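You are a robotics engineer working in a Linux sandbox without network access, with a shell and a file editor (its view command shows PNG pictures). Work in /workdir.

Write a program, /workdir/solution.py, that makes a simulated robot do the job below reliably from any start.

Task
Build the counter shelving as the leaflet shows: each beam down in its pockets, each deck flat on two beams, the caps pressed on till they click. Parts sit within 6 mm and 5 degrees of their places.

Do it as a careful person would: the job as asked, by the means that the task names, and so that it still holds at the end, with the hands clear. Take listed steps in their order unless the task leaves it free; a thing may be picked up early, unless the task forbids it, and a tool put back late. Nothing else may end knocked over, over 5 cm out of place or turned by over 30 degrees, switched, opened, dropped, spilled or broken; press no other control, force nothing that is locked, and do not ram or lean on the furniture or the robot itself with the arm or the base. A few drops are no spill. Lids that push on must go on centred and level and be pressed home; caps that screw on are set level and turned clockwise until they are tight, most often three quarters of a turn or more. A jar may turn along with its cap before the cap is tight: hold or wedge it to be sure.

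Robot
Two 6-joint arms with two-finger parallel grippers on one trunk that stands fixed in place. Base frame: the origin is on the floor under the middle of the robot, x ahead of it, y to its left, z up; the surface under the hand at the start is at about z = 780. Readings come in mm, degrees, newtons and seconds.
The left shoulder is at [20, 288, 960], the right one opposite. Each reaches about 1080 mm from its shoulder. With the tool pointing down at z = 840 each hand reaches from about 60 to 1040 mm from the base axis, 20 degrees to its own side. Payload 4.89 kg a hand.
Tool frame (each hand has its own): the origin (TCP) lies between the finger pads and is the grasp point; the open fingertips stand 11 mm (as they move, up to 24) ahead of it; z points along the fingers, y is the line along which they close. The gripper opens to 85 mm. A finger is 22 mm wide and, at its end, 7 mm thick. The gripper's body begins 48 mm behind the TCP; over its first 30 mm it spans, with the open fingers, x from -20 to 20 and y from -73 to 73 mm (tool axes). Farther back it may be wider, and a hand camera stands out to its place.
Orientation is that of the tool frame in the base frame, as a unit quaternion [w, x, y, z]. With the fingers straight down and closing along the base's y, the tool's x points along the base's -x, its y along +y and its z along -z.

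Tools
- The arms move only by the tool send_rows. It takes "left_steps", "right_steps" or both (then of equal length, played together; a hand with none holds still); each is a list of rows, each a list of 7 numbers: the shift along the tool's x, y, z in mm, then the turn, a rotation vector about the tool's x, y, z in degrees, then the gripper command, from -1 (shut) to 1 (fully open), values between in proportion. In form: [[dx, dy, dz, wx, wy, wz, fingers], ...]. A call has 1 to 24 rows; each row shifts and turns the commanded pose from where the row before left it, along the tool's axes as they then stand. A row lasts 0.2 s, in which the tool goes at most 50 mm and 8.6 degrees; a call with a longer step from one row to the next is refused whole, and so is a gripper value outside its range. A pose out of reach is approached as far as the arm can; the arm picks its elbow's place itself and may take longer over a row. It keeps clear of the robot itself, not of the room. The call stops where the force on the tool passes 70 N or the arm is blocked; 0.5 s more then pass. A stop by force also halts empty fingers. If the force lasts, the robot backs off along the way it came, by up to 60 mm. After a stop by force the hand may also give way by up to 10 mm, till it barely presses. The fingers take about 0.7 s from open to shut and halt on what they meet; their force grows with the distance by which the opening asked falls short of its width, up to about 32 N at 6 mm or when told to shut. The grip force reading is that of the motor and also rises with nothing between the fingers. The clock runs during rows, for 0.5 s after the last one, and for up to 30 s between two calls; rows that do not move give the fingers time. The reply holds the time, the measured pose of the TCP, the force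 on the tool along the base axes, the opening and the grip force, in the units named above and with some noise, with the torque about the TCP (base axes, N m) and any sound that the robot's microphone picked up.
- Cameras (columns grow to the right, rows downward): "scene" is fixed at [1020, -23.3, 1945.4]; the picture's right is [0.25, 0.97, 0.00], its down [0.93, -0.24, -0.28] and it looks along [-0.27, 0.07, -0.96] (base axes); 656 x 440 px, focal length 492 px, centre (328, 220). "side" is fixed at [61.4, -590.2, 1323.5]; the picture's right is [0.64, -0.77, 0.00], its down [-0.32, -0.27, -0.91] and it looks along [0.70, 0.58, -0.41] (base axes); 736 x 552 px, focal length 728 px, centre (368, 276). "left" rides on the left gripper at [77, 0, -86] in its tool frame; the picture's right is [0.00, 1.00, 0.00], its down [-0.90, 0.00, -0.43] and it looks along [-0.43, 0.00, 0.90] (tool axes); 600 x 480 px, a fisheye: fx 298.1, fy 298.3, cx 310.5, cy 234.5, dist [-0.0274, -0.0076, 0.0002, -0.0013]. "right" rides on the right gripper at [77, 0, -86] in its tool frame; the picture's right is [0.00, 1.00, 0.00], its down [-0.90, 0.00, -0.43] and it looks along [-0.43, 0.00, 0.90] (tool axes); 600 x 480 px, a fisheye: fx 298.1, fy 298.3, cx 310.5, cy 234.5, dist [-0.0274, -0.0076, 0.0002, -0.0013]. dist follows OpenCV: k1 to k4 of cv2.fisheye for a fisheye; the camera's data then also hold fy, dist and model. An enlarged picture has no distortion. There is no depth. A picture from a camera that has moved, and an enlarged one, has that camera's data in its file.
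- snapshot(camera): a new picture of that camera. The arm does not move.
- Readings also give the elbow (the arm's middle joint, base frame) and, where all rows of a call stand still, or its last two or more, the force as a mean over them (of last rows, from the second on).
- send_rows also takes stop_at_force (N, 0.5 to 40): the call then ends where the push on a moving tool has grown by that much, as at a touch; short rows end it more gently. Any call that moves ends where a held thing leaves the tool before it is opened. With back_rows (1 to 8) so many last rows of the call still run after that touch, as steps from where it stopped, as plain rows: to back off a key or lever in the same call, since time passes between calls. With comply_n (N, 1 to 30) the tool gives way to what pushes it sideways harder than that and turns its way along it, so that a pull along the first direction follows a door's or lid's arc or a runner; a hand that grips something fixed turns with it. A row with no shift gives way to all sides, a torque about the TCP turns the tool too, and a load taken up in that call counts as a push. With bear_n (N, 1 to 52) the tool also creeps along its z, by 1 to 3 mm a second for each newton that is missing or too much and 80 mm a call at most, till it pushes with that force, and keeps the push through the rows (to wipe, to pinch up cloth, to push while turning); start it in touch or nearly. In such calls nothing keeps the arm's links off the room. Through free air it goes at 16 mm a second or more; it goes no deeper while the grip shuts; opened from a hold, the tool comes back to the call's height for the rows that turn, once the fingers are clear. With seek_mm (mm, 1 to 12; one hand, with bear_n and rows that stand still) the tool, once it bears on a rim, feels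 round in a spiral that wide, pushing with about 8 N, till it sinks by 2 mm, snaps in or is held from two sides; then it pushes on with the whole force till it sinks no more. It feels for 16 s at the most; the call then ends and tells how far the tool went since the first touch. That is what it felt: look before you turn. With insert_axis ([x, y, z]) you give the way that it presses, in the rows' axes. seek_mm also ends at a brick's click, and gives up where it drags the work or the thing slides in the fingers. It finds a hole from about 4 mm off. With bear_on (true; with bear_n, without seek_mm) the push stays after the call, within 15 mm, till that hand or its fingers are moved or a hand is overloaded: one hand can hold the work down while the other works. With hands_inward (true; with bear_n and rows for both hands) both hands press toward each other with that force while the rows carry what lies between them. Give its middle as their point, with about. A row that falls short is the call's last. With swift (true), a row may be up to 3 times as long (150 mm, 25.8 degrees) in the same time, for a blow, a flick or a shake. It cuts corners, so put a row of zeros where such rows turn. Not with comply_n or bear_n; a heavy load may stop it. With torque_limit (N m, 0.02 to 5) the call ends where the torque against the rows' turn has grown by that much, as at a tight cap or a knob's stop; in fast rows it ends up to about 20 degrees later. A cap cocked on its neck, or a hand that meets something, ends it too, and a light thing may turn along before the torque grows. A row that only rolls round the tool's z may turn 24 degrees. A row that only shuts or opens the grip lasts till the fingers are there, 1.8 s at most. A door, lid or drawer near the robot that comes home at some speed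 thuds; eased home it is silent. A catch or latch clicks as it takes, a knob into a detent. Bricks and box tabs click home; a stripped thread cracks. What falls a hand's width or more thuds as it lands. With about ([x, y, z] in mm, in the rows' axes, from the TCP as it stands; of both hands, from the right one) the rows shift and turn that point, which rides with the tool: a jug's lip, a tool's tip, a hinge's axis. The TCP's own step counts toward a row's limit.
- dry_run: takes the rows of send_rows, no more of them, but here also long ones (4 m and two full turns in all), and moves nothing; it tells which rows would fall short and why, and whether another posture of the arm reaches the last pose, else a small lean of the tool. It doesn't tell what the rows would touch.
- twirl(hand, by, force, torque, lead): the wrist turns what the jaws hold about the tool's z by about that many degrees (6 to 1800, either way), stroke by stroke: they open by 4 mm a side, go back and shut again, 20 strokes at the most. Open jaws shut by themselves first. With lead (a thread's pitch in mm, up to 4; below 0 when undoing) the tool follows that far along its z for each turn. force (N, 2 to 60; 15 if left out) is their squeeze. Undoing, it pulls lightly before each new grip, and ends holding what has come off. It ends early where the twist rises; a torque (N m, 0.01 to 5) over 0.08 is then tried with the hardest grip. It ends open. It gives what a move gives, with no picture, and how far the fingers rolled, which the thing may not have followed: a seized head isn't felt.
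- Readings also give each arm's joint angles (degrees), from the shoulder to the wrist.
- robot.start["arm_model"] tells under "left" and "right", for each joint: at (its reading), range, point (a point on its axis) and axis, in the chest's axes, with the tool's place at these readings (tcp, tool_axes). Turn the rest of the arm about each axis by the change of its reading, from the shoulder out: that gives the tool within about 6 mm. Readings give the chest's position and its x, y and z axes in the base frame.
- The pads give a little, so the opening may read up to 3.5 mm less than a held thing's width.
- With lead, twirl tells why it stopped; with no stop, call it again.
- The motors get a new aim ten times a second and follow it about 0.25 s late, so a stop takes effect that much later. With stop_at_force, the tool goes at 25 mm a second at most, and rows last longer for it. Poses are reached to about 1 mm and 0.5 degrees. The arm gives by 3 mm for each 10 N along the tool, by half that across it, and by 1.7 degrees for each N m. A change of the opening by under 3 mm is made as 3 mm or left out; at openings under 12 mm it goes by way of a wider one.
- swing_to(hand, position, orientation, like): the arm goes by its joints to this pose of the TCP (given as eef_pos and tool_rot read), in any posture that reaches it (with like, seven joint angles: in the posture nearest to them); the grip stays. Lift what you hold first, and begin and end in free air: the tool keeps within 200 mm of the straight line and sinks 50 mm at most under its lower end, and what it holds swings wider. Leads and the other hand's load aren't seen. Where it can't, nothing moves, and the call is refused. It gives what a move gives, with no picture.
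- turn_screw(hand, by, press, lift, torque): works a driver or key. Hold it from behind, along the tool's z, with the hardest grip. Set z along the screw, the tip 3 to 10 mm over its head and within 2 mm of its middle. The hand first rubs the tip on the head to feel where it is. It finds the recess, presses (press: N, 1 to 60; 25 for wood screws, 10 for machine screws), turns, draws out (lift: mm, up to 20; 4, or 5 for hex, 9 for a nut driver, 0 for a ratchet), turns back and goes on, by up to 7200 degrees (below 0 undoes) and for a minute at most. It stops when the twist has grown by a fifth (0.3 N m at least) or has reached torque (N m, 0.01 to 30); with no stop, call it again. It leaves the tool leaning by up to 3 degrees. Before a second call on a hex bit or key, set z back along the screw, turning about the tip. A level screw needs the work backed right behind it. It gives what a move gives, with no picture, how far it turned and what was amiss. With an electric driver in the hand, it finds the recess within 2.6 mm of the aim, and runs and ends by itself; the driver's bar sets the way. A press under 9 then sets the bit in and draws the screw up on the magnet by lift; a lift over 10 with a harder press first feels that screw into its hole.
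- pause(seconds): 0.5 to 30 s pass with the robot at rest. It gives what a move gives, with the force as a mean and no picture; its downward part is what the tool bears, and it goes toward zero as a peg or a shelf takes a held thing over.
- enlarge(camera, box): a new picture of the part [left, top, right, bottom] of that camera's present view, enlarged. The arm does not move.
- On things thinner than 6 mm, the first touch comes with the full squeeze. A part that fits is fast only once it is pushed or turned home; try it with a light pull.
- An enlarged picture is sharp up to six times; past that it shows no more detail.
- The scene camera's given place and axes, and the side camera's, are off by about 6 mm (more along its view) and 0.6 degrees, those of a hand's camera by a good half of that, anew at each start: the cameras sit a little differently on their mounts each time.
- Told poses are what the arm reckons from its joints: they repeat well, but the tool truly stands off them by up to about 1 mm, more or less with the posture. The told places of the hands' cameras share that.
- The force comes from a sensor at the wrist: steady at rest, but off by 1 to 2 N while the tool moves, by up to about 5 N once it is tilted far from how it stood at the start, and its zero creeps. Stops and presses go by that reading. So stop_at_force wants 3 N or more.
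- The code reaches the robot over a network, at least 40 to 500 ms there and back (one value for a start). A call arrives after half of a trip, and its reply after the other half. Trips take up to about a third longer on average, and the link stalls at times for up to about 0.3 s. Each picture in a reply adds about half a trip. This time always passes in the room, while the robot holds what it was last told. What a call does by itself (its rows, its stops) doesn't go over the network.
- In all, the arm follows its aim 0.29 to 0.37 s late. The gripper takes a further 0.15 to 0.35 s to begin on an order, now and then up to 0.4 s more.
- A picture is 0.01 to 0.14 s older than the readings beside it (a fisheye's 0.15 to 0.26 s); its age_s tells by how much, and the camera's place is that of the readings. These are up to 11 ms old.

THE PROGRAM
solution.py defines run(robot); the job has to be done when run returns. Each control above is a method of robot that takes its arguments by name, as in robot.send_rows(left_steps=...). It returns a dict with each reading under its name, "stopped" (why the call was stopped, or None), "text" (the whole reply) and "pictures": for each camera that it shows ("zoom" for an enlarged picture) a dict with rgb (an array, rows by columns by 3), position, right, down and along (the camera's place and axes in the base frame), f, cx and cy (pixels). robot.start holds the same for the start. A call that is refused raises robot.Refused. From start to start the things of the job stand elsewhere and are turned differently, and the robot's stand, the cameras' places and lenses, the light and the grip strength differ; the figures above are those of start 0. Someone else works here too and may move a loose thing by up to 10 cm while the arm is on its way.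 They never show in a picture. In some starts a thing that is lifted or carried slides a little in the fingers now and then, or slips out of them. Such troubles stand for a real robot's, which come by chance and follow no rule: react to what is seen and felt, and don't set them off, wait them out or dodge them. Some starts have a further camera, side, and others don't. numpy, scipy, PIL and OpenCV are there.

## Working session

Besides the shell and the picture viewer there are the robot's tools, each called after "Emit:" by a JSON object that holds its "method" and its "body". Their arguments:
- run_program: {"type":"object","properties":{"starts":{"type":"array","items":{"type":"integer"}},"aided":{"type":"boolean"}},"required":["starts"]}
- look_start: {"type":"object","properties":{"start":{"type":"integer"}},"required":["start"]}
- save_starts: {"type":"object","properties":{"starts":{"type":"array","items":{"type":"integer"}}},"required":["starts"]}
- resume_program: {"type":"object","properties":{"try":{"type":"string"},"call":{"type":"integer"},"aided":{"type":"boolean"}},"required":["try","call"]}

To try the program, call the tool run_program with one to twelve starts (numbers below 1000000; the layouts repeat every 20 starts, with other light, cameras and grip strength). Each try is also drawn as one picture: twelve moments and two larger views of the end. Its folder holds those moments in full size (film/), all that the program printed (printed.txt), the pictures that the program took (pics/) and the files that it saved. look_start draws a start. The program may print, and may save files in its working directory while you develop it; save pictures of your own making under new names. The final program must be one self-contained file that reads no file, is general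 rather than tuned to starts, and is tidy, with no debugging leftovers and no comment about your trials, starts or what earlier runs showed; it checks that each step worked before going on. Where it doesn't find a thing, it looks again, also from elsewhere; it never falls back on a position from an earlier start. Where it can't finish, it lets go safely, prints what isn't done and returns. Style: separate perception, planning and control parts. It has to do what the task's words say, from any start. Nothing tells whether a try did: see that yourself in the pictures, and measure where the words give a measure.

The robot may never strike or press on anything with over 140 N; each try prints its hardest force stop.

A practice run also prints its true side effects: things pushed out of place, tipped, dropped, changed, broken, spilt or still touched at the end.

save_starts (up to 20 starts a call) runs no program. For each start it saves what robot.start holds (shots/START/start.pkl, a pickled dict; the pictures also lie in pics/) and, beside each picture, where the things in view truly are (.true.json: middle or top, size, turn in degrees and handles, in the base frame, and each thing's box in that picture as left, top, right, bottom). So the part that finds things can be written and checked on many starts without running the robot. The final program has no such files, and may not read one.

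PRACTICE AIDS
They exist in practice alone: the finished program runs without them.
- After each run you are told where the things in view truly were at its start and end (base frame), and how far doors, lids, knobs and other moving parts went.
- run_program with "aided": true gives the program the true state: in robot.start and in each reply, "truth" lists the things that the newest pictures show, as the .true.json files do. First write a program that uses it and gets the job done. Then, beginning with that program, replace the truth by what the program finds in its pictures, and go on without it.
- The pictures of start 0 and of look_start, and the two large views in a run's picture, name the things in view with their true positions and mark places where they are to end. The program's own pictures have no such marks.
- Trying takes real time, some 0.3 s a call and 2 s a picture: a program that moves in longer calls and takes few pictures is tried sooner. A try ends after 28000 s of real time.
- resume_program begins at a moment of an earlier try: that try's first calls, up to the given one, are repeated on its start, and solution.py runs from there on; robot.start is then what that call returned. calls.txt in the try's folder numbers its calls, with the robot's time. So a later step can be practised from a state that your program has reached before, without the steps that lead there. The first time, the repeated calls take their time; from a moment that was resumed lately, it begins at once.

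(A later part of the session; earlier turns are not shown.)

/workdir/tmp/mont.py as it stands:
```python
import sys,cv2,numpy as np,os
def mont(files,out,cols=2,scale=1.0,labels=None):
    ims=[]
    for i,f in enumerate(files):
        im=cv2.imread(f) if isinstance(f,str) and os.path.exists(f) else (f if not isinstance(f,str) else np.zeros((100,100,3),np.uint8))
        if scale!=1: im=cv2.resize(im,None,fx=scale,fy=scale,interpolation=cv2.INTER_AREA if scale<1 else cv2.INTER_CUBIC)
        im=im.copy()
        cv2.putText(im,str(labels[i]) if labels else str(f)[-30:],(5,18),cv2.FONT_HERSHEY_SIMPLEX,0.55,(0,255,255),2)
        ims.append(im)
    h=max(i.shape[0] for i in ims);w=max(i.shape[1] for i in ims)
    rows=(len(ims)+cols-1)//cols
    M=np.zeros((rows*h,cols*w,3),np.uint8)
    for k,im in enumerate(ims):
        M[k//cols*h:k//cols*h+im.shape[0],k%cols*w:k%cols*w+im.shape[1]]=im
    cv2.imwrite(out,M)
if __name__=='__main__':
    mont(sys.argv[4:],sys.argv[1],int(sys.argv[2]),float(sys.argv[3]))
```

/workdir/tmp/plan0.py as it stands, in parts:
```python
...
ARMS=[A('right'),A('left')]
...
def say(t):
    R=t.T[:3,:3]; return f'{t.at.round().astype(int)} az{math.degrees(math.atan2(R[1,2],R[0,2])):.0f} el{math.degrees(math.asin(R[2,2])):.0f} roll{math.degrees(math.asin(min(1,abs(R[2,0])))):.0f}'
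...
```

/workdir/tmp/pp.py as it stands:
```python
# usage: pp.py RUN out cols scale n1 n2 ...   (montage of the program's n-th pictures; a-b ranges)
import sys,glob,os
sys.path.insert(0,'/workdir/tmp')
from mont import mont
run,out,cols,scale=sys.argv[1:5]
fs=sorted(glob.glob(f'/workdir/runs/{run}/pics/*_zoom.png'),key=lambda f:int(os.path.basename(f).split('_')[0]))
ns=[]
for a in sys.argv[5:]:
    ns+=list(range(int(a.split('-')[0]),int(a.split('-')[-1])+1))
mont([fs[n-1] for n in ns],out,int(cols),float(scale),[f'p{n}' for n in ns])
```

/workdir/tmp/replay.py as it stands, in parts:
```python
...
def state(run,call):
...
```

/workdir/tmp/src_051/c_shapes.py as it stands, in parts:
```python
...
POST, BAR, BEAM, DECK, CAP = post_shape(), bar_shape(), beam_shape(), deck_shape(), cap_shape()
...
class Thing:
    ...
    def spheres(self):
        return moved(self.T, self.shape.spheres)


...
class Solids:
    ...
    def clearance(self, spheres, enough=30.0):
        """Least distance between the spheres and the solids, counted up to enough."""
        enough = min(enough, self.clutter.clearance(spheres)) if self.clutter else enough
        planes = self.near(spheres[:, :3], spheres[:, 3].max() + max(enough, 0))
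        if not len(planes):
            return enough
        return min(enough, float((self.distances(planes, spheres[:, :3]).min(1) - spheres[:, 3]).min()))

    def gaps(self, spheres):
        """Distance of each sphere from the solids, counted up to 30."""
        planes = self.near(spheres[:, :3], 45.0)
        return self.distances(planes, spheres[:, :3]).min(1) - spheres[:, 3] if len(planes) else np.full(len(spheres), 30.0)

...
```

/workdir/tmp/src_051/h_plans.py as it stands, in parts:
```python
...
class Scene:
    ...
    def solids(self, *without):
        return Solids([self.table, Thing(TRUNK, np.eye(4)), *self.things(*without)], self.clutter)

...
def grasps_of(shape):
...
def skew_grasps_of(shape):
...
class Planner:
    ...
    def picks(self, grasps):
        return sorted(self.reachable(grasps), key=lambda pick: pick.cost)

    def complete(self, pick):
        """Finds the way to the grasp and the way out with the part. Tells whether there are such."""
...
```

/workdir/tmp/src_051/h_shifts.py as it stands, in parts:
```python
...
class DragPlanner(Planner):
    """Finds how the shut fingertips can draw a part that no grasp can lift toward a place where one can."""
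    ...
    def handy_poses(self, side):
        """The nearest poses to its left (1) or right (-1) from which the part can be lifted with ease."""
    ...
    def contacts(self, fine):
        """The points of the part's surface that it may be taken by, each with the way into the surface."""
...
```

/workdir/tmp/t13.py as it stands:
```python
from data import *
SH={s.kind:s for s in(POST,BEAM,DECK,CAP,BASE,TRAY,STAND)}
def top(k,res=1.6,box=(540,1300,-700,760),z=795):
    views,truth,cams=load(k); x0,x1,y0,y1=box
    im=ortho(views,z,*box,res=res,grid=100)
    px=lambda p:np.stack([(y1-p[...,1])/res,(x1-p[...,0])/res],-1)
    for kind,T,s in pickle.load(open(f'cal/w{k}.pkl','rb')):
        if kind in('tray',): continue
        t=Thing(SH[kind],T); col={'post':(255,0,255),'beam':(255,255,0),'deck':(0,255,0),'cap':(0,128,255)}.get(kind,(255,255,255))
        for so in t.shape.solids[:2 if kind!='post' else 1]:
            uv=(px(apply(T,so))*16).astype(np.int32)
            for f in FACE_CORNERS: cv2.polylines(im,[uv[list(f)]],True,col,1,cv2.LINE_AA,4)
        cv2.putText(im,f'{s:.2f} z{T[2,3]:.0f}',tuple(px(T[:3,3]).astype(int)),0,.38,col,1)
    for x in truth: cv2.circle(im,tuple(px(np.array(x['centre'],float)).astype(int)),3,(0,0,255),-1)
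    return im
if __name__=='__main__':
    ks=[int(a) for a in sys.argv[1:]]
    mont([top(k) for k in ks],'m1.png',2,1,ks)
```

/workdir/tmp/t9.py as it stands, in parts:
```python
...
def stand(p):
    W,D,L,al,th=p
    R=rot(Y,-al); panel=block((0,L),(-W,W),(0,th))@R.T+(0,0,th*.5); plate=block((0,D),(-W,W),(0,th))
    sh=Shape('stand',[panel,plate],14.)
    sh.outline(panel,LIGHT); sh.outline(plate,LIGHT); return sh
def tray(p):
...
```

```bash
cd /workdir; grep -n "" runs/051_start216/log.txt | sed -n '1,400p' | grep -v "align\|descend\|watched\|  drag" | cut -c1-220 | tail -120; ls runs/051_start216/*.pkl | grep state
```

```text
8:c44 p19 t119 glance 0.72 89.9 [0.15 -0.28 0.09] 0.11
9:c46 p19 t124 approach None [-0.52 0.56 0.02 0.18 0.00 0.31] [-3.00 1.30 1.30]
10:c47 p19 t126 shut 14.0 14 [-3.40 0.90 1.10] 32.0
11:c48 p19 t130 lifted 14.0 [-2.90 0.90 -1.40]
12:c49 p20 t130 load 1 False 0.68 35.9 [1.69 0.33 0.92 -0.28 -0.87 -0.01]
13:c49 p20 t130 INSERT rear left post 0.00
15:c53 p22 t140 shelving 0.56 103.6 [-0.20 -0.24 1.15 -0.02 -0.00 -0.12]
16:c53 p22 t140 load 2 True 0.85 153.4 [-1.45 -0.24 -1.12 -0.13 0.78 -0.20]
18:c56 p24 t143 shelving 0.55 101.4 [-0.27 -0.24 1.11 -0.01 -0.00 -0.12]
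19:c56 p24 t143 load 2 True 0.85 150.9 [0.04 0.22 0.04 0.01 -0.10 -0.15]
21:c61 p27 t148 shelving 0.68 39.3 [0.46 -0.24 0.05 0.01 0.00 -0.03]
22:c61 p27 t148 shelving 0.58 102.9 [-0.79 0.00 1.22 -0.02 0.00 -0.08]
23:c61 p27 t148 load 3 True 0.86 188.9 [-0.30 0.03 0.54 0.10 0.12 -0.19]
26:c67 p29 t160 shelving 0.74 42.7 [0.23 -0.22 -0.25 -0.01 0.00 0.13]
27:c67 p29 t160 shelving 0.62 142.3 [-1.04 0.11 1.87 -0.03 0.06 -0.19]
28:c67 p29 t160 SEATED rear left post 0.79 119.6 [-0.26 0.20 0.12 -0.16 -0.05 -0.19]
29:c67 p29 t160 CHECKPOINT built 1 real 252 cpu 39 MB 669
30:c73 p31 t179 inspect post [791.9 -170.8 805.9] [0.71 0.62 0.61 0.48 0.40] [[1.83 0.60] [0.75 9.96] [0.72 10.1] [77.5 6.60] [75.2 11.0]]
31:c73 p31 t179 MOVE Pick post [791.9 -170.8 807.7 -95.5 -45.7 103.2] left 26.5 [0.00 -16.6 59.2 -90.7 -90.7 -52.4]
32:c76 p32 t187 glance 0.72 101.5 [-0.08 0.05 -0.08] 0.07
33:c78 p32 t192 approach None [0.48 0.38 -0.49 0.17 -0.33 -0.34] [-0.50 -0.80 3.00]
34:c79 p32 t194 shut 20.0 20 [0.00 -0.60 1.40] 32.2
35:c82 p32 t203 lifted 20.0 [0.30 -1.00 -0.50]
36:c83 p33 t203 load 1 False 0.60 44.6 [-0.46 0.10 -0.35 0.33 0.07 -0.07]
37:c83 p33 t203 INSERT rear right post 0.85
39:c89 p35 t220 shelving 0.78 84.3 [-0.26 -0.28 0.31 -0.02 -0.06 -0.07]
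40:c89 p35 t220 shelving 0.58 103.7 [-0.20 -0.33 0.41 0.01 0.01 -0.02]
41:c89 p35 t220   post 1 1 0.77 69.5 [-0.10 0.11 0.01]
42:c89 p35 t220 load 2 True 0.83 159.4 [0.57 0.13 -1.00 0.09 -0.02 -0.05]
44:c92 p37 t223 shelving 0.80 89.1 [-0.22 0.08 0.63 -0.02 -0.03 -0.09]
45:c92 p37 t223 shelving 0.57 107.4 [-0.01 -0.58 -0.01 0.01 0.01 0.07]
46:c92 p37 t223   post 1 1 0.79 74.7 [-0.11 0.26 0.03]
47:c92 p37 t223 load 2 True 0.83 156.7 [-0.09 -0.24 0.46 -0.20 0.06 -0.12]
49:c97 p40 t229 shelving 0.77 103.6 [0.19 -0.04 0.13 -0.01 -0.02 0.08]
50:c97 p40 t229 shelving 0.58 109.3 [-0.15 -0.60 -0.19 -0.00 0.00 0.00]
51:c97 p40 t229   post 1 1 0.80 65.3 [-0.13 0.30 0.03]
52:c97 p40 t229 load 3 True 0.81 171.2 [0.21 0.17 -0.23 0.15 -0.12 0.18]
55:c103 p42 t240 shelving 0.74 113.8 [-0.11 0.07 0.31 -0.02 -0.05 -0.08]
56:c103 p42 t240 shelving 0.54 102.5 [0.08 -0.88 -0.30 0.01 -0.01 0.09]
57:c103 p42 t240   post 1 1 0.83 75.5 [-0.17 0.36 0.03]
58:c103 p42 t240 SEATED rear right post 0.84 155.9 [0.12 -0.01 -0.03 -0.09 0.03 -0.00]
59:c103 p42 t240 CHECKPOINT built 2 real 355 cpu 44 MB 669
60:c111 p44 t286 inspect post [1047.2 -169.7 787.9] [0.83 0.82 0.80 0.47 0.54] [[1.80 1.26] [1.85 1.47] [1.84 1.49] [75.7 1.39] [75.3 1.72]]
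61:c111 p44 t286 MOVE Drag post [1046.6 -170.8 789.2 46.7 -94.4 -94.5] right 91.3 [1064.1 -365.9 789.2 25.8 -111.0 -111.8] True [1076.5 -206.1 820.2]
62:c115 p45 t301 glance 0.70 29.2 [0.07 -0.28 -0.28] 0.29
63:c118 p45 t307 touch True [0.54 -0.41 -1.40] [0.10 -0.10 0.60]
71:c131 p47 t332 inspect post [1052.8 -240.5 789.2] [0.04 0.06 0.11 -0.03 -0.04 -0.12] [[0.30 0.81] [3.37 8.84] [35.5 177.8] [48.0 83.1] [75.7 8.30] [74.9 9.89]]
72:c131 p47 t332   wider 0.78 [1052.1 -211.0 788.2]
73:c131 p47 t332 CHECKPOINT built 2 real 472 cpu 74 MB 669
74:c131 p47 t332 MOVE Drag post [1052.1 -211.0 788.2 -85.4 -31.6 34.8] right 91.3 [1024.0 -317.7 788.2 -89.1 -6.74 9.67] True [1105.2 -276.6 818.7]
75:c134 p48 t354 glance 0.86 59.4 [-0.29 -0.06 -0.09] 0.21
76:c137 p48 t360 touch True [0.17 -0.88 -1.09] [0.30 -0.10 0.70]
83:c149 p50 t384 inspect post [1040.8 -253.7 788.2] [0.10 0.11 -0.03 -0.03 -0.00 -0.12] [[0.74 2.12] [5.92 3.67] [22.4 34.7] [36.7 179.2] [78.8 3.69] [72.8 3.85]]
84:c149 p50 t384   wider 0.75 [1046.7 -227.0 789.1]
85:c149 p50 t384 CHECKPOINT built 2 real 542 cpu 92 MB 669
86:c149 p50 t384 MOVE Drag post [1046.7 -227.0 789.1 30.3 -107.8 -108.3] right 91.3 [1008.5 -304.6 789.1 0.44 -124.9 -126.4] True [1102.6 -325.1 821.5]
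87:c153 p51 t410 glance 0.78 71.8 [0.28 0.23 -0.72] 0.46
88:c156 p51 t416 touch True [-0.30 -0.05 -1.70] [0.20 0.00 0.80]
94:c167 p53 t438 inspect post [1034.0 -252.9 789.1] [0.19 0.17 0.20 -0.03 0.01 0.05] [[0.55 1.07] [0.76 2.70] [12.2 50.7] [25.9 8.57] [75.4 3.96] [75.3 3.10]]
95:c167 p53 t438   wider 0.72 [1038.7 -235.2 788.4]
96:c167 p53 t438 CHECKPOINT built 2 real 629 cpu 111 MB 669
97:c167 p53 t438 MOVE Drag post [1038.7 -235.2 788.4 21.9 -113.2 -113.8] right 91.2 [1109.5 -248.7 788.4 12.5 122.0 123.7] False [950.6 -156.1 811.3]
98:c171 p54 t464 glance 0.84 137.0 [-0.06 -0.21 -0.40] 0.04
99:c175 p54 t476 push [142.3 3.43 1.19] [142.3 3.28 0.00] [-5.40 0.50 1.50]
100:c181 p56 t487 inspect post [1109.5 -248.7 788.4] [0.58 0.56 0.81 -0.03 0.28 0.34] [[1.82 1.87] [2.07 1.95] [20.3 2.26] [57.2 55.7] [74.7 2.30] [77.1 1.98]]
101:c181 p56 t487 CHECKPOINT built 2 real 711 cpu 129 MB 669
102:c181 p56 t487 MOVE Drag post [1114.0 -229.0 787.3 9.35 123.2 123.4] right 90.9 [1048.4 -301.9 787.3 29.2 111.1 111.4] True [1089.2 -331.7 818.9]
103:c189 p57 t521 touch True [0.90 -0.11 -1.15] [0.90 -0.20 0.90]
112:c204 p59 t550 inspect post [1048.4 -301.9 787.3] [0.05 0.06 -0.03 -0.03 -0.03 -0.10] [[0.72 0.10] [4.08 5.11] [44.0 99.3] [136.4 53.6] [72.4 8.12] [77.8 4.34]]
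113:c204 p59 t550   wider 0.68 [1021.4 -288.8 785.8]
114:c204 p59 t550 CHECKPOINT built 2 real 790 cpu 144 MB 669
115:c204 p59 t550 MOVE Pick post [1021.4 -288.8 785.8 -90.0 8.04 -12.2] right 63.7 [0.00 -18.3 36.2 -28.2 -28.2 -86.8]
116:c208 p60 t575 glance 0.87 112.4 [0.34 0.12 0.32] 1.08
117:c210 p60 t580 approach None [-0.42 -0.54 -0.01 -0.01 -0.16 -0.11] [-3.30 -1.20 0.10]
118:c211 p60 t582 shut 20.0 20 [-3.60 -0.40 0.30] 32.0
119:c212 p60 t586 lifted 20.0 [-3.00 -0.20 -2.90]
120:c213 p61 t586 load 1 False 0.80 52.1 [-0.15 0.08 -0.12 -0.02 -0.35 0.06]
121:c213 p61 t586 STAGE [740.0 -560.6 787.0 -29.6 110.4 -110.4]
122:c216 p62 t598 load 1 False 0.88 57.9 [0.83 -0.22 0.58 -0.22 0.14 0.12]
123:c218 p62 t603 put down -1.06
124:c220 p62 t607 CHECKPOINT built 2 real 859 cpu 157 MB 669
125:c225 p64 t618 inspect post [740.1 -561.2 785.9] [0.87 0.85 0.84 0.60 0.40] [[1.04 0.67] [1.09 0.94] [1.09 0.93] [75.7 1.00] [74.9 0.94]]
126:c225 p64 t618 MOVE Pick post [739.7 -561.1 786.8 -29.0 110.3 -109.8] right 7.80 [-0.00 -21.6 2.21 -90.7 -90.7 -52.4]
127:c228 p65 t625 glance 0.83 124.8 [0.18 0.15 0.14] 0.18
128:c230 p65 t630 approach None [0.23 0.05 -0.44 0.01 0.07 -0.12] [0.20 -0.40 -0.10]
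129:c231 p65 t632 shut 20.0 20 [0.40 -1.00 0.30] 31.6
130:c232 p65 t636 lifted 20.0 [0.10 -0.80 -2.20]
131:c233 p66 t636 load 1 False 0.70 76.1 [0.71 0.45 -0.77 -0.03 -0.07 -0.01]
132:c233 p66 t636 INSERT front left post 0.00
134:c238 p68 t650 shelving 0.63 151.0 [-0.48 0.08 -0.35 0.01 -0.03 0.08]
135:c238 p68 t650 shelving 0.61 213.1 [-0.03 0.73 0.09 0.13 0.04 0.01]
136:c238 p68 t650   post 1 1 0.81 90.7 [-0.12 0.30 0.11]
137:c238 p68 t650   post 1 -1 0.78 153.1 [-0.03 -0.02 -0.03]
138:c238 p68 t650 load 2 True 0.81 171.0 [-0.12 -1.37 0.09 0.00 -0.07 0.03]
140:c241 p70 t653 shelving 0.61 144.0 [-0.11 -0.77 -0.11 0.00 0.01 0.10]
141:c241 p70 t653 shelving 0.59 206.1 [0.21 1.16 0.12 0.11 0.03 -0.11]
142:c241 p70 t653   post 1 1 0.83 85.9 [-0.03 0.09 0.17]
143:c241 p70 t653   post 1 -1 0.78 152.7 [0.01 -0.03 -0.04]
144:c241 p70 t653 load 2 True 0.79 155.1 [0.05 -0.03 -0.10 -0.11 -0.01 0.15]
146:c246 p73 t659 shelving 0.62 167.4 [0.50 0.19 -0.14 0.00 -0.01 -0.27]
147:c246 p73 t659 shelving 0.60 206.5 [-0.47 1.02 0.12 0.15 0.04 0.13]
148:c246 p73 t659   post 1 1 0.84 87.8 [0.06 -0.12 0.24]
149:c246 p73 t659   post 1 -1 0.80 155.3 [0.05 -0.09 -0.04]
150:c246 p73 t659 load 3 True 0.80 201.8 [-0.16 0.66 -0.41 0.18 0.13 -0.52]
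153:c252 p75 t670 shelving 0.69 192.9 [-0.10 -0.13 -0.19 0.01 -0.01 0.16]
154:c252 p75 t670 shelving 0.62 224.0 [-0.28 1.12 0.12 0.15 0.03 -0.04]
155:c252 p75 t670   post 1 1 0.84 110.0 [0.15 -0.25 0.28]
156:c252 p75 t670   post 1 -1 0.82 162.1 [0.07 -0.17 -0.03]
157:c252 p75 t670 SEATED front left post 0.77 195.9 [-0.29 0.05 0.52 -0.08 -0.05 -0.08]
158:c252 p75 t670 CHECKPOINT built 3 real 942 cpu 163 MB 669
159:c257 p77 t697 inspect post [866.1 -590.4 795.6] [0.78 0.77 0.75 0.47 0.39] [[0.39 0.04] [0.39 0.06] [0.39 179.9] [75.8 0.19] [75.3 0.34]]
160:c257 p77 t697 CHECKPOINT built 3 real 974 cpu 175 MB 669
161:c257 p77 t697 HOOK PICK None
162:c291 p93 t777 CHECKPOINT built 3 real 1055 cpu 188 MB 669
163:c291 p93 t777 HOOK PICK None
164:c327 p109 t863 CHECKPOINT built 3 real 1135 cpu 199 MB 669
165:c327 p109 t863 HOOK PICK None
166:c363 p125 t950 CHECKPOINT built 3 real 1216 cpu 213 MB 669
167:c363 p125 t950 HOOK PICK None
168:c399 p141 t1037 CHECKPOINT built 3 real 1314 cpu 226 MB 669
runs/051_start216/state_c103.pkl
runs/051_start216/state_c131.pkl
runs/051_start216/state_c149.pkl
runs/051_start216/state_c167.pkl
runs/051_start216/state_c181.pkl
runs/051_start216/state_c204.pkl
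runs/051_start216/state_c220.pkl
runs/051_start216/state_c252.pkl
runs/051_start216/state_c257.pkl
runs/051_start216/state_c291.pkl
runs/051_start216/state_c327.pkl
runs/051_start216/state_c36.pkl
runs/051_start216/state_c363.pkl
runs/051_start216/state_c399.pkl
runs/051_start216/state_c67.pkl
```

```bash
cd /workdir; grep -n "MOVE\|TROUBLE\|STAGE\|INSERT\|HOOK\|LOST" runs/046_start196/log.txt | cut -c1-250 | head -40; ls runs/046_start196/ | grep state | head -30; cat tmp/plan0.py | head -60
```

```text
7:c42 p18 t117 MOVE Pick post [755.4 -410.5 802.4 126.8 1.24 -126.6] right 3.30 [-17.8 0.00 12.3 155.9 0.00 90.0]
13:c50 p20 t136 INSERT rear left post 0.00
31:c74 p31 t187 MOVE Pick post [792.5 -169.7 806.4 -95.1 -46.0 103.0] left 33.5 [0.00 -16.6 59.2 -90.7 -90.7 -52.4]
37:c84 p33 t213 INSERT rear right post 1.20
61:c110 p44 t300 MOVE Drag post [1047.1 -171.1 789.4 46.9 -94.4 -94.8] right 91.0 [1101.4 -373.9 789.4 46.9 -94.4 -94.8] True [1036.8 -177.3 821.1]
73:c129 p47 t350 MOVE Drag post [1057.1 -201.0 789.2 46.5 -94.9 -95.5] right 91.0 [1103.7 -374.9 789.2 46.5 -94.9 -95.5] True [1046.6 -206.9 820.8]
82:c146 p50 t405 MOVE Drag post [1059.4 -201.7 789.1 46.0 -95.1 -95.7] right 91.0 [1105.9 -375.6 789.1 46.0 -95.1 -95.7] True [1053.2 -212.1 820.8]
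91:c163 p53 t461 MOVE Drag post [1060.8 -203.2 789.0 45.6 -96.1 -97.0] right 91.0 [1107.4 -377.0 789.0 45.6 -96.1 -97.0] True [1049.9 -208.3 820.7]
109:c189 p56 t538 MOVE Pick post [1106.2 -373.9 786.8 -86.4 -29.2 29.7] right 83.7 [-4.23 -20.5 62.8 -99.7 88.7 29.5]
115:c200 p58 t587 INSERT front left post 5.11
144:c224 p69 t652 HOOK PICK None
146:c258 p85 t744 MOVE Pick post [867.2 -590.3 794.4 -43.0 101.4 -103.0] right 77.8 [-1.64 -21.4 -16.1 -66.1 -46.7 -66.1]
152:c270 p87 t786 STAGE [830.0 -560.3 787.0 -29.6 -110.4 110.4]
157:c281 p90 t810 MOVE Pick post [829.5 -560.4 786.9 -30.5 -110.7 111.2] right 7.80 [-0.00 -21.6 2.21 -90.7 90.7 52.4]
163:c290 p92 t835 INSERT front right post 0.00
188:c311 p101 t903 MOVE Pick beam [731.2 -280.3 798.9 0.15 -0.23 90.0] right 16.2 [6.90 0.00 25.3 179.0 0.00 18.8]
194:c320 p103 t929 INSERT rear beam of level 1 1.45
238:c355 p118 t1006 MOVE Pick beam [699.4 -280.7 799.1 -1.69 -2.52 90.3] right 16.6 [6.90 0.00 25.3 179.0 0.00 18.8]
244:c363 p120 t1025 INSERT front beam of level 1 1.37
288:c399 p135 t1107 MOVE Pick deck [814.8 375.7 794.4 0.12 -0.05 89.9] left 4.95 [0.00 0.00 32.5 127.3 127.3 0.00]
294:c408 p137 t1128 INSERT deck of level 1 0.00
322:c430 p146 t1185 MOVE Pick beam [764.8 -280.5 799.5 -0.72 -0.74 90.0] right 12.2 [5.10 0.00 25.3 -0.00 -168.0 -0.00]
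327:c440 p147 t1209 LOST [764.5 -275.3 849.0]
329:c446 p150 t1223 TROUBLE a part has slipped out of the right hand
333:c456 p155 t1253 MOVE Pick beam [666.5 -280.6 799.5 -0.74 -0.87 90.0] right 12.2 [5.10 0.00 25.3 -0.00 -168.0 -0.00]
339:c467 p156 t1282 LOST [666.8 -275.5 860.4]
343:c473 p159 t1295 TROUBLE a part has slipped out of the right hand
348:c483 p164 t1324 MOVE Pick beam [829.8 -281.4 799.4 3.83 3.26 90.0] right 12.9 [5.10 0.00 25.3 -0.00 -168.0 -0.00]
354:c492 p166 t1347 INSERT rear beam of level 2 0.00
406:c530 p183 t1420 MOVE Pick beam [764.6 -280.8 799.2 0.25 -0.70 89.8] right 12.8 [-5.10 0.00 25.3 179.0 0.00 18.8]
412:c538 p185 t1438 INSERT front beam of level 2 0.00
456:c572 p200 t1505 MOVE Pick deck [687.9 394.7 794.6 -0.27 -0.35 77.1] left 4.95 [0.00 0.00 32.5 127.3 127.3 0.00]
462:c581 p202 t1529 INSERT deck of level 2 0.00
490:c603 p211 t1578 MOVE Pick beam [797.6 -280.5 799.7 -0.86 -1.02 90.0] right 11.6 [9.98 0.00 25.9 -0.00 -156.0 -0.00]
496:c611 p213 t1599 INSERT rear beam of level 3 0.00
548:c648 p230 t1675 MOVE Drag beam [641.8 -280.3 786.2 -73.1 -74.4 67.8] right 90.2 [596.8 -280.3 786.2 -73.1 -74.4 67.8] True [635.7 -269.9 814.9]
556:c665 p233 t1721 MOVE Drag beam [638.3 -280.8 789.2 -89.9 -90.5 52.2] right 90.2 [587.7 -279.5 789.2 -78.7 -104.5 60.4] True [631.6 -235.7 818.8]
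565:c682 p236 t1765 MOVE Drag beam [636.9 -280.5 788.6 -88.0 -88.3 54.2] right 90.2 [586.3 -279.2 788.6 -77.1 -102.1 62.8] True [637.0 -233.5 818.0]
574:c700 p239 t1820 MOVE Drag beam [633.0 -280.3 783.8 -71.6 -72.2 67.6] right 90.2 [600.0 -257.3 783.8 -66.5 -79.6 74.5] True [622.0 -240.0 812.6]
state_c103.pkl
state_c129.pkl
state_c146.pkl
state_c163.pkl
state_c189.pkl
state_c219.pkl
state_c224.pkl
state_c258.pkl
state_c277.pkl
state_c306.pkl
state_c349.pkl
state_c36.pkl
state_c393.pkl
state_c424.pkl
state_c446.pkl
state_c473.pkl
state_c525.pkl
state_c567.pkl
state_c597.pkl
state_c643.pkl
state_c665.pkl
state_c68.pkl
state_c682.pkl
state_c700.pkl
state_c723.pkl
state_c831.pkl
state_c883.pkl
state_c935.pkl
state_c987.pkl
from data import *
from t13 import SH
START=pickle.load(open('/workdir/shots/0/start.pkl','rb'))
class A:
    def __init__(s,side):
        s.side=side; s.kinematics=Kinematics(side,START); s.shoulder=s.kinematics.base*s.kinematics.flip
    def parked(s):
        T=pose((400,-450*s.kinematics.flip[1],1150),np.diag([-1.,1,-1])); q=next(q for q in s.kinematics.inverse(T) if q[4]>14)
        limbs,wrist=link_spheres(s.kinematics.chain(q)[1])
        return np.vstack([limbs+LIMB_BERTH,wrist,moved(T,hand_spheres(85))[::4]])
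ARMS=[A('right'),A('left')]
ARMS[0].parked_other,ARMS[1].parked_other=ARMS[1].parked(),ARMS[0].parked()
def scene_of(k):
    f=f'cal/c{k}.pkl'
    W=[Thing(SH[a],T,s) for a,T,s in pickle.load(open(f'cal/w{k}.pkl','rb'))]
    W=[t for t in W if t.at[0]>560]
    if not os.path.exists(f):
        views,truth,cams=load(k); learn_table_tone(views); pickle.dump((Clutter(views,W,W[1]),truth),open(f,'wb'))
    sc=Scene(W[1],W[0],W[2]); sc.loose=W[3:]; sc.clutter,truth=pickle.load(open(f,'rb'))
    for x in truth:
        if 'ving post' in x['name'] and min(np.linalg.norm(t.at-x['centre']) for t in sc.loose)>20:
            sc.loose.append(Thing(POST,pose(x['centre'],rot(Z,x['yaw']+90)@LYING_POST)))
    sc.clutter.taken=sc.clutter.distance<0; sc.clutter.leave_out(sc.things())
    return sc
def say(t):
    R=t.T[:3,:3]; return f'{t.at.round().astype(int)} az{math.degrees(math.atan2(R[1,2],R[0,2])):.0f} el{math.degrees(math.asin(R[2,2])):.0f} roll{math.degrees(math.asin(min(1,abs(R[2,0])))):.0f}'
def job(k):
    sc=scene_of(k); msg=f'== {k} stand pitch {turn_of(sc.stand.T[:3,:3])[1]:.0f} y{sc.stand.at[1]:.0f}\n'; slots=leaflet()[0]
    while slots:
        opts=[]; t0=time.time()
        for p in [t for t in sc.loose if t.shape is POST]:
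            pl=Planner(sc,p); d=pl.direct(pl.picks(ARMS,grasps_of(POST)),slots)
            if d: opts.append(d)
        if not opts: break
        pick,pc=min(opts,key=lambda d:d[0].cost+d[1].cost); g=pick.grasp
        msg+=f'  {say(pick.part)} {pick.arm.side} w{g.width} z{g.spot[2]:.0f} tilt{math.degrees(math.asin(-g.T[2,2])):.0f} -> {pc.slot} cost {pick.cost:.0f}+{pc.cost:.0f} lifts{len(pick.lifts)} {time.time()-t0:.0f}s\n'
        sc.loose.remove(pick.part); slots.remove(pc.slot); sc.built[pc.slot]=Thing(POST,pc.poses[-1])
    for p in [t for t in sc.loose if t.shape is POST]:
        t0=time.time(); pl=Planner(sc,p); a=pl.picks(ARMS,grasps_of(POST)); b=pl.picks(ARMS,skew_grasps_of(POST))
        msg+=f'  LEFT {say(p)} picks {len(a)} ok {sum(pl.complete(x) for x in a[:8])} skew {len(b)} ok {sum(pl.complete(x) for x in b[:8])} {time.time()-t0:.0f}s\n'
    return msg
if __name__=='__main__':
    from multiprocessing import Pool
    cv2.setNumThreads(1); t0=time.time(); print([len(grasps_of(s)) for s in(POST,BEAM,DECK,CAP)],len(skew_grasps_of(POST)),time.time()-t0)
    for m in Pool(2).imap(job,[int(a) for a in sys.argv[1:]] or [k for k in KS if k!=14]): print(m,end='',flush=True)
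```

```bash
cd /workdir; export OMP_NUM_THREADS=1; python3 tmp/pp.py 051_start216 tmp/o.png 2 1.0 76-77; ls runs/051_start216/film | head -20; cat > tmp/u6.py <<'E'
from replay import *
sc,cams=state('051_start216',257)
posts=[p for p in sc.loose if p.shape is POST]
print([say(p) for p in posts], 'stand',vec(sc.stand.T),'tray',vec(sc.tray.T))
p=posts[0]; pl=DragPlanner(sc,p,ARMS)
print('clear own', pl.solids.clearance(p.spheres()), 'clutter gaps', sc.clutter.gaps(p.spheres()).min())
a=pl.picks(grasps_of(POST)); b=pl.picks(skew_grasps_of(POST)); print(len(a),len(b))
for x in (a[:10]+b[:10]): print(x.arm.side, round(x.cost), vec(x.grasp.T), pl.complete(x), x.back)
print([len(pl.handy_poses(s)) for s in (1,-1)])
print(len(pl.contacts(False)))
E
cd tmp; time python3 u6.py
```

```text
00_0s.png
01_28s.png
02_104s.png
03_136s.png
04_172s.png
05_241s.png
06_314s.png
07_458s.png
08_565s.png
09_715s.png
10_982s.png
11_1045s.png
['[ 866 -590  796] az-46 el0 roll0'] stand [799.71  53.16 784.5    0.15   0.4   -1.26] tray [707.23  49.39 787.58  -0.    -0.     0.03]
clear own -3.0 clutter gaps -3.0
56 158
right 2 [ -0.    14.42 -10.    69.28  69.28 -69.28] False [-0.08  0.   70.  ]
right 2 [ -0.    14.42 -10.    69.28 -69.28  69.28] False [-0.08  0.   70.  ]
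right 2 [ -0.    16.43 -16.32  58.11  58.11 -75.73] False [-12.64  13.06  67.6 ]
right 2 [ -0.    16.43 -16.32  58.11 -58.11  75.73] False [-12.64  13.06  67.6 ]
right 2 [ -0.    16.64 -22.21  46.72  46.72 -80.93] False [-24.33  25.23  60.59]
right 2 [ -0.    16.64 -22.21  46.72 -46.72  80.93] False [-24.33  25.23  60.59]
right 3 [ -0.    15.5  -26.34  37.5   37.5  -84.22] False [-32.52  33.77  51.98]
right 3 [ -0.    15.5  -26.34  37.5  -37.5   84.22] False [-32.52  33.77  51.98]
right 3 [ -0.    14.42 -19.    69.28  69.28 -69.28] False [-0.08  0.   70.  ]
right 3 [ -0.    14.42 -19.    69.28 -69.28  69.28] False [-0.08  0.   70.  ]
right 26 [  3.73  13.92 -10.    80.18  61.52 -80.18] False [12.98 12.56 67.63]
right 26 [ -3.73  13.92 -10.    58.11  75.73 -58.11] False [-13.14 -12.56  67.6 ]
right 26 [  3.73  13.92 -10.    58.11 -75.73  58.11] False [12.98 12.56 67.63]
right 26 [ -3.73  13.92 -10.    80.18 -61.52  80.18] False [-13.14 -12.56  67.6 ]
right 27 [  4.25  15.87 -16.32  67.42  51.74 -87.87] False [-0.02 25.19 65.31]
right 27 [  1.64  16.43 -16.1   66.08  46.72 -66.08] False [-8.83 15.87 67.6 ]
right 27 [ -4.25  15.87 -16.32  48.64  63.39 -63.39] False [-25.25   0.93  65.28]
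right 27 [ -1.64  16.43 -16.1   48.99  69.28 -84.85] False [-15.59   9.37  67.6 ]
right 27 [  4.25  15.87 -16.32  48.64 -63.39  63.39] False [-0.02 25.19 65.31]
right 27 [ -4.25  15.87 -16.32  67.42 -51.74  87.87] False [-25.25   0.93  65.28]
[0, 0]
27
real	0m3.765s
user	0m3.524s
sys	0m0.129s
```

View /workdir/tmp/o.png

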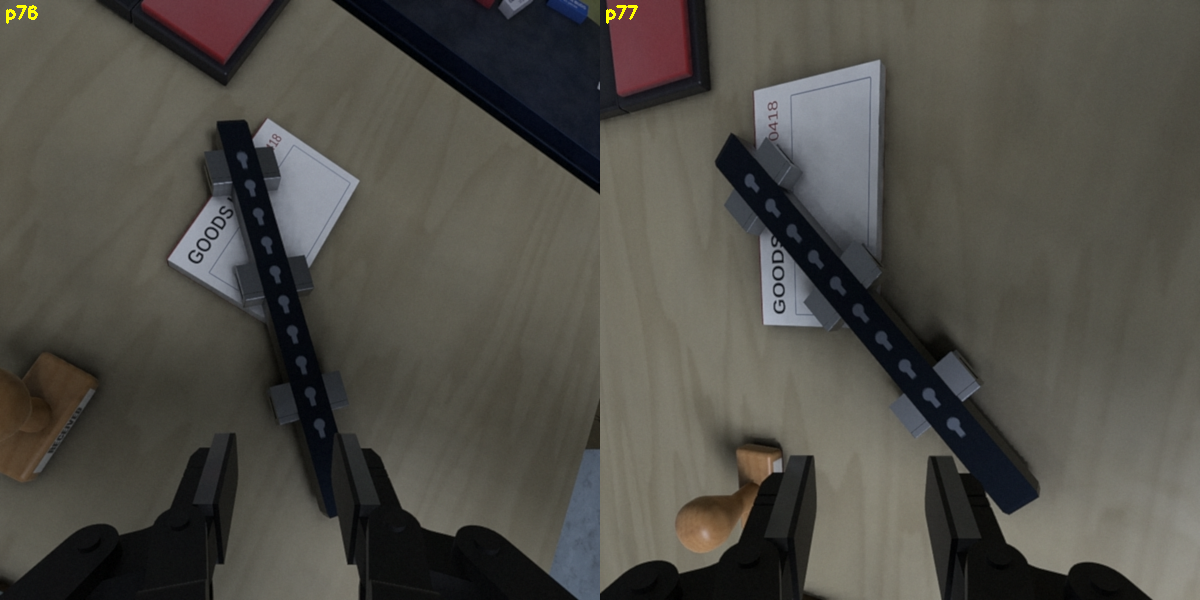

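```bash
cd /workdir; sed -n '/^class Clutter/,$p' src/f_find.py; cat src/g_paths.py | sed -n 1,90p
```

```text
class Clutter:
    """Everything else on the bench, as the space that no view shows to be empty."""

    STEP, LOW, HIGH = 8.0, np.array([480.0, -900.0, TABLE_Z + 8]), np.array([1400.0, 900.0, TABLE_Z + 360])

    def __init__(self, views, known, tray):
        cells = grid_of(self.LOW, self.HIGH, [self.STEP] * 3).astype(np.float32)
        empty, full = np.zeros((2, *cells.shape[:3]), np.int8)
        for view in views:
            uv, depth = view.project(cells)
            inside = view.contains(uv) & (depth > 40)
            column, row = uv[inside].round().astype(int).T
            pixels = grid_of((0, 0), view.size - 1, (1, 1)).transpose(1, 0, 2)
            ground = apply(inv(tray.T), view.on_level(pixels.reshape(-1, 2), TABLE_Z))[:, 0].reshape(pixels.shape[:2])
            limit = view.depths(known)
            bare = (cv2.blur(colour_map(view, "table"), (5, 5)) > 0.6) | (ground < BENCH_EDGE + 10) | (limit < 1e4)
            limit[cv2.dilate(view.covered(view.blockers), np.ones((13, 13), np.uint8)) > 0] = 0
            seen = depth[inside] < limit[row, column]
            empty[inside] += seen & bare[row, column]
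            full[inside] += seen & ~bare[row, column]
            view.layers.clear()
        local = apply(inv(tray.T), cells)
        beyond = (cells[..., 0] > FARTHEST) | (np.abs(local[..., 1]) > 700) & (local[..., 0] > BENCH_EDGE)
        taken = np.where(empty + full > 0, full > 2 * empty, beyond) & ((local[..., 0] > 280) | (np.abs(local[..., 1]) > 445))
        taken &= np.cumsum(empty > 1 + full, axis=2) < 2
        self.taken = ndimage.binary_opening(taken, np.ones((2, 2, 2))) & (local[..., 0] > BENCH_EDGE)
        self.leave_out(known)

    def leave_out(self, things):
        """Clears what these things account for: the space in the stand, and the low patches that parts and their shadows leave."""
        index = np.argwhere(self.taken[:int((FARTHEST - self.LOW[0]) / self.STEP)])
        cells = self.LOW + index * self.STEP
        for stand in (thing for thing in things if thing.shape is STAND):
            planes = spatial.ConvexHull(np.vstack([stand.corners(), stand.corners() * (1, 1, 0)])).equations
            self.taken[tuple(index[(cells @ planes[:, :3].T + planes[:, 3]).max(1) < self.STEP].T)] = False
        parts, labels = Solids([thing for thing in things if thing.shape.kind in COLOURS]), ndimage.label(self.taken)[0]
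        for label, patch in enumerate(ndimage.find_objects(labels), 1):
            cells = self.LOW + (np.argwhere(labels[patch] == label) + [axis.start for axis in patch]) * self.STEP
            low, cells = cells[:, 2].max() < TABLE_Z + 45, cells[::1 + len(cells) // 100]
            if low and np.mean(parts.gaps(np.c_[cells, np.zeros(len(cells))]) < 25) > 0.5:
                self.taken[labels == label] = False
        self.distance = (ndimage.distance_transform_edt(~self.taken) * self.STEP - self.STEP / 2).astype(np.float32)

    def gaps(self, spheres):
        index = (spheres[:, :3] - self.LOW) / self.STEP
        cell = np.clip(index.round().astype(int), 0, np.array(self.distance.shape) - 1)
        outside = np.linalg.norm(index - cell, axis=1) * self.STEP
        return np.hypot(self.distance[tuple(cell.T)], np.maximum(outside - self.STEP, 0)) - spheres[:, 3]

    def clearance(self, spheres):
        return float(self.gaps(spheres).min())


# ---------------------------------------------------------------- planning: free space and paths

# The robot holds an arm back well before its elbow comes near the other arm.
LIMB_BERTH = (0, 0, 0, 40)


def strung(a, b, radius, count):
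    return np.column_stack([np.linspace(a, b, count), np.full(count, radius)])


def link_spheres(joints):
    """Spheres round the upper arm and forearm, and round the wrist."""
    base, elbow, wrist, flange, n, k = joints
    limbs = [strung(base + 138 * n, elbow + 138 * n, 58, 8), strung(elbow, elbow + 138 * n, 60, 3),
             strung(elbow + 7 * n, wrist + 7 * n, 44, 9)]
    hub = flange - 100 * k
    return np.vstack(limbs), np.vstack([strung(wrist - 14 * n, hub, 43, 5), strung(hub - 12 * k, flange + 8 * k, 42, 4)])


class Space:
    """The room that one arm has among things and the other arm, with a load in its hand or without."""

    def __init__(self, kinematics, solids, other_arm, opening, load=None):
        self.kinematics, self.solids, self.other_arm = kinematics, solids, other_arm
        self.posture, self.hand = kinematics.posture, hand_spheres(max(round(opening), 0))
        self.load = None if load is None else load.spheres()

    def hand_room(self, T, enough=30.0):
        return self.solids.clearance(moved(T, self.hand), enough)

    def load_room(self, T, enough=30.0):
        return enough if self.load is None else self.solids.clearance(moved(T, self.load), enough)

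    def arm_room(self, q, enough=30.0):
        """Clearance of the links from things, and of the whole arm from the robot."""
        T, joints = self.kinematics.chain(q)
        limbs, wrist = link_spheres(joints)
        room = min(self.solids.clearance(limbs[8:], enough + 5), self.solids.clearance(wrist, enough + 5)) - 5
        front = moved(T, self.hand[::3] if self.load is None else np.vstack([self.hand[::3], self.load[::3]]))
        room = min(room, sphere_gap(front, limbs) - 5)
        return min(room, sphere_gap(np.vstack([front, limbs + LIMB_BERTH, wrist]), self.other_arm) - 8)

    def room(self, q, enough=30.0):
        T = self.kinematics.forward(q)
        return min(self.hand_room(T, enough), self.load_room(T, enough), self.arm_room(q, enough))

    def line(self, A, B, step=8.0):
        """Postures along a straight move of the tool, or None if the arm can't follow it."""
        distance, angle = gap(A, B)
        postures = []
        for t in np.linspace(0, 1, 2 + int(max(distance, 4 * angle) / step)):
            q = self.posture(blend(A, B, t))
            if q is None or postures and np.abs(q - postures[-1]).max() > 25:
                return None
            postures.append(q)
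        return postures

    def exit(self, T, need=14.0):
        """The pose to which a short straight move leads from a tight place into the most room, up to need."""
        q = self.posture(T)
        best, most = T, need if q is None else self.room(q)
        least = min(most, 2.0) - 1
        back, home = -T[:3, 2], unit((self.kinematics.base * self.kinematics.flip - T[:3, 3]) * (1, 1, 0))
        for way in (back, Z, unit(back + Z), unit(back * (1, 1, 0) + 0.2 * Z), unit(home + Z), home, Y, -Y):
            for far in np.arange(6, 150, 6.0) if most < need else ():
                q = self.posture(shifted(T, far * way))
                room = least - 1 if q is None else self.room(q)
                if room > most + 1:
                    best, most = shifted(T, far * way), room
                if room < least or most >= need:
                    break
        return best

    def free(self, a, b, need):
        """Whether the joints can go straight from a to b; steps as far as the clearance allows."""
        length = max(sweep(a, b), 1e-6)
        done = 0.0
        while done < length:
            room = self.room(a + (b - a) * done / length, 60.0)
            if room < need:
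                return False
            done += max(room - need / 2, 5.0) * 1.3
        return True

    def path(self, start, goal, need=12.0):
        """Postures that lead from start to goal, or None."""
        need = max(min(need, self.room(start) - 1, self.room(goal) - 1), -1.0)
        if self.free(start, goal, need):
```

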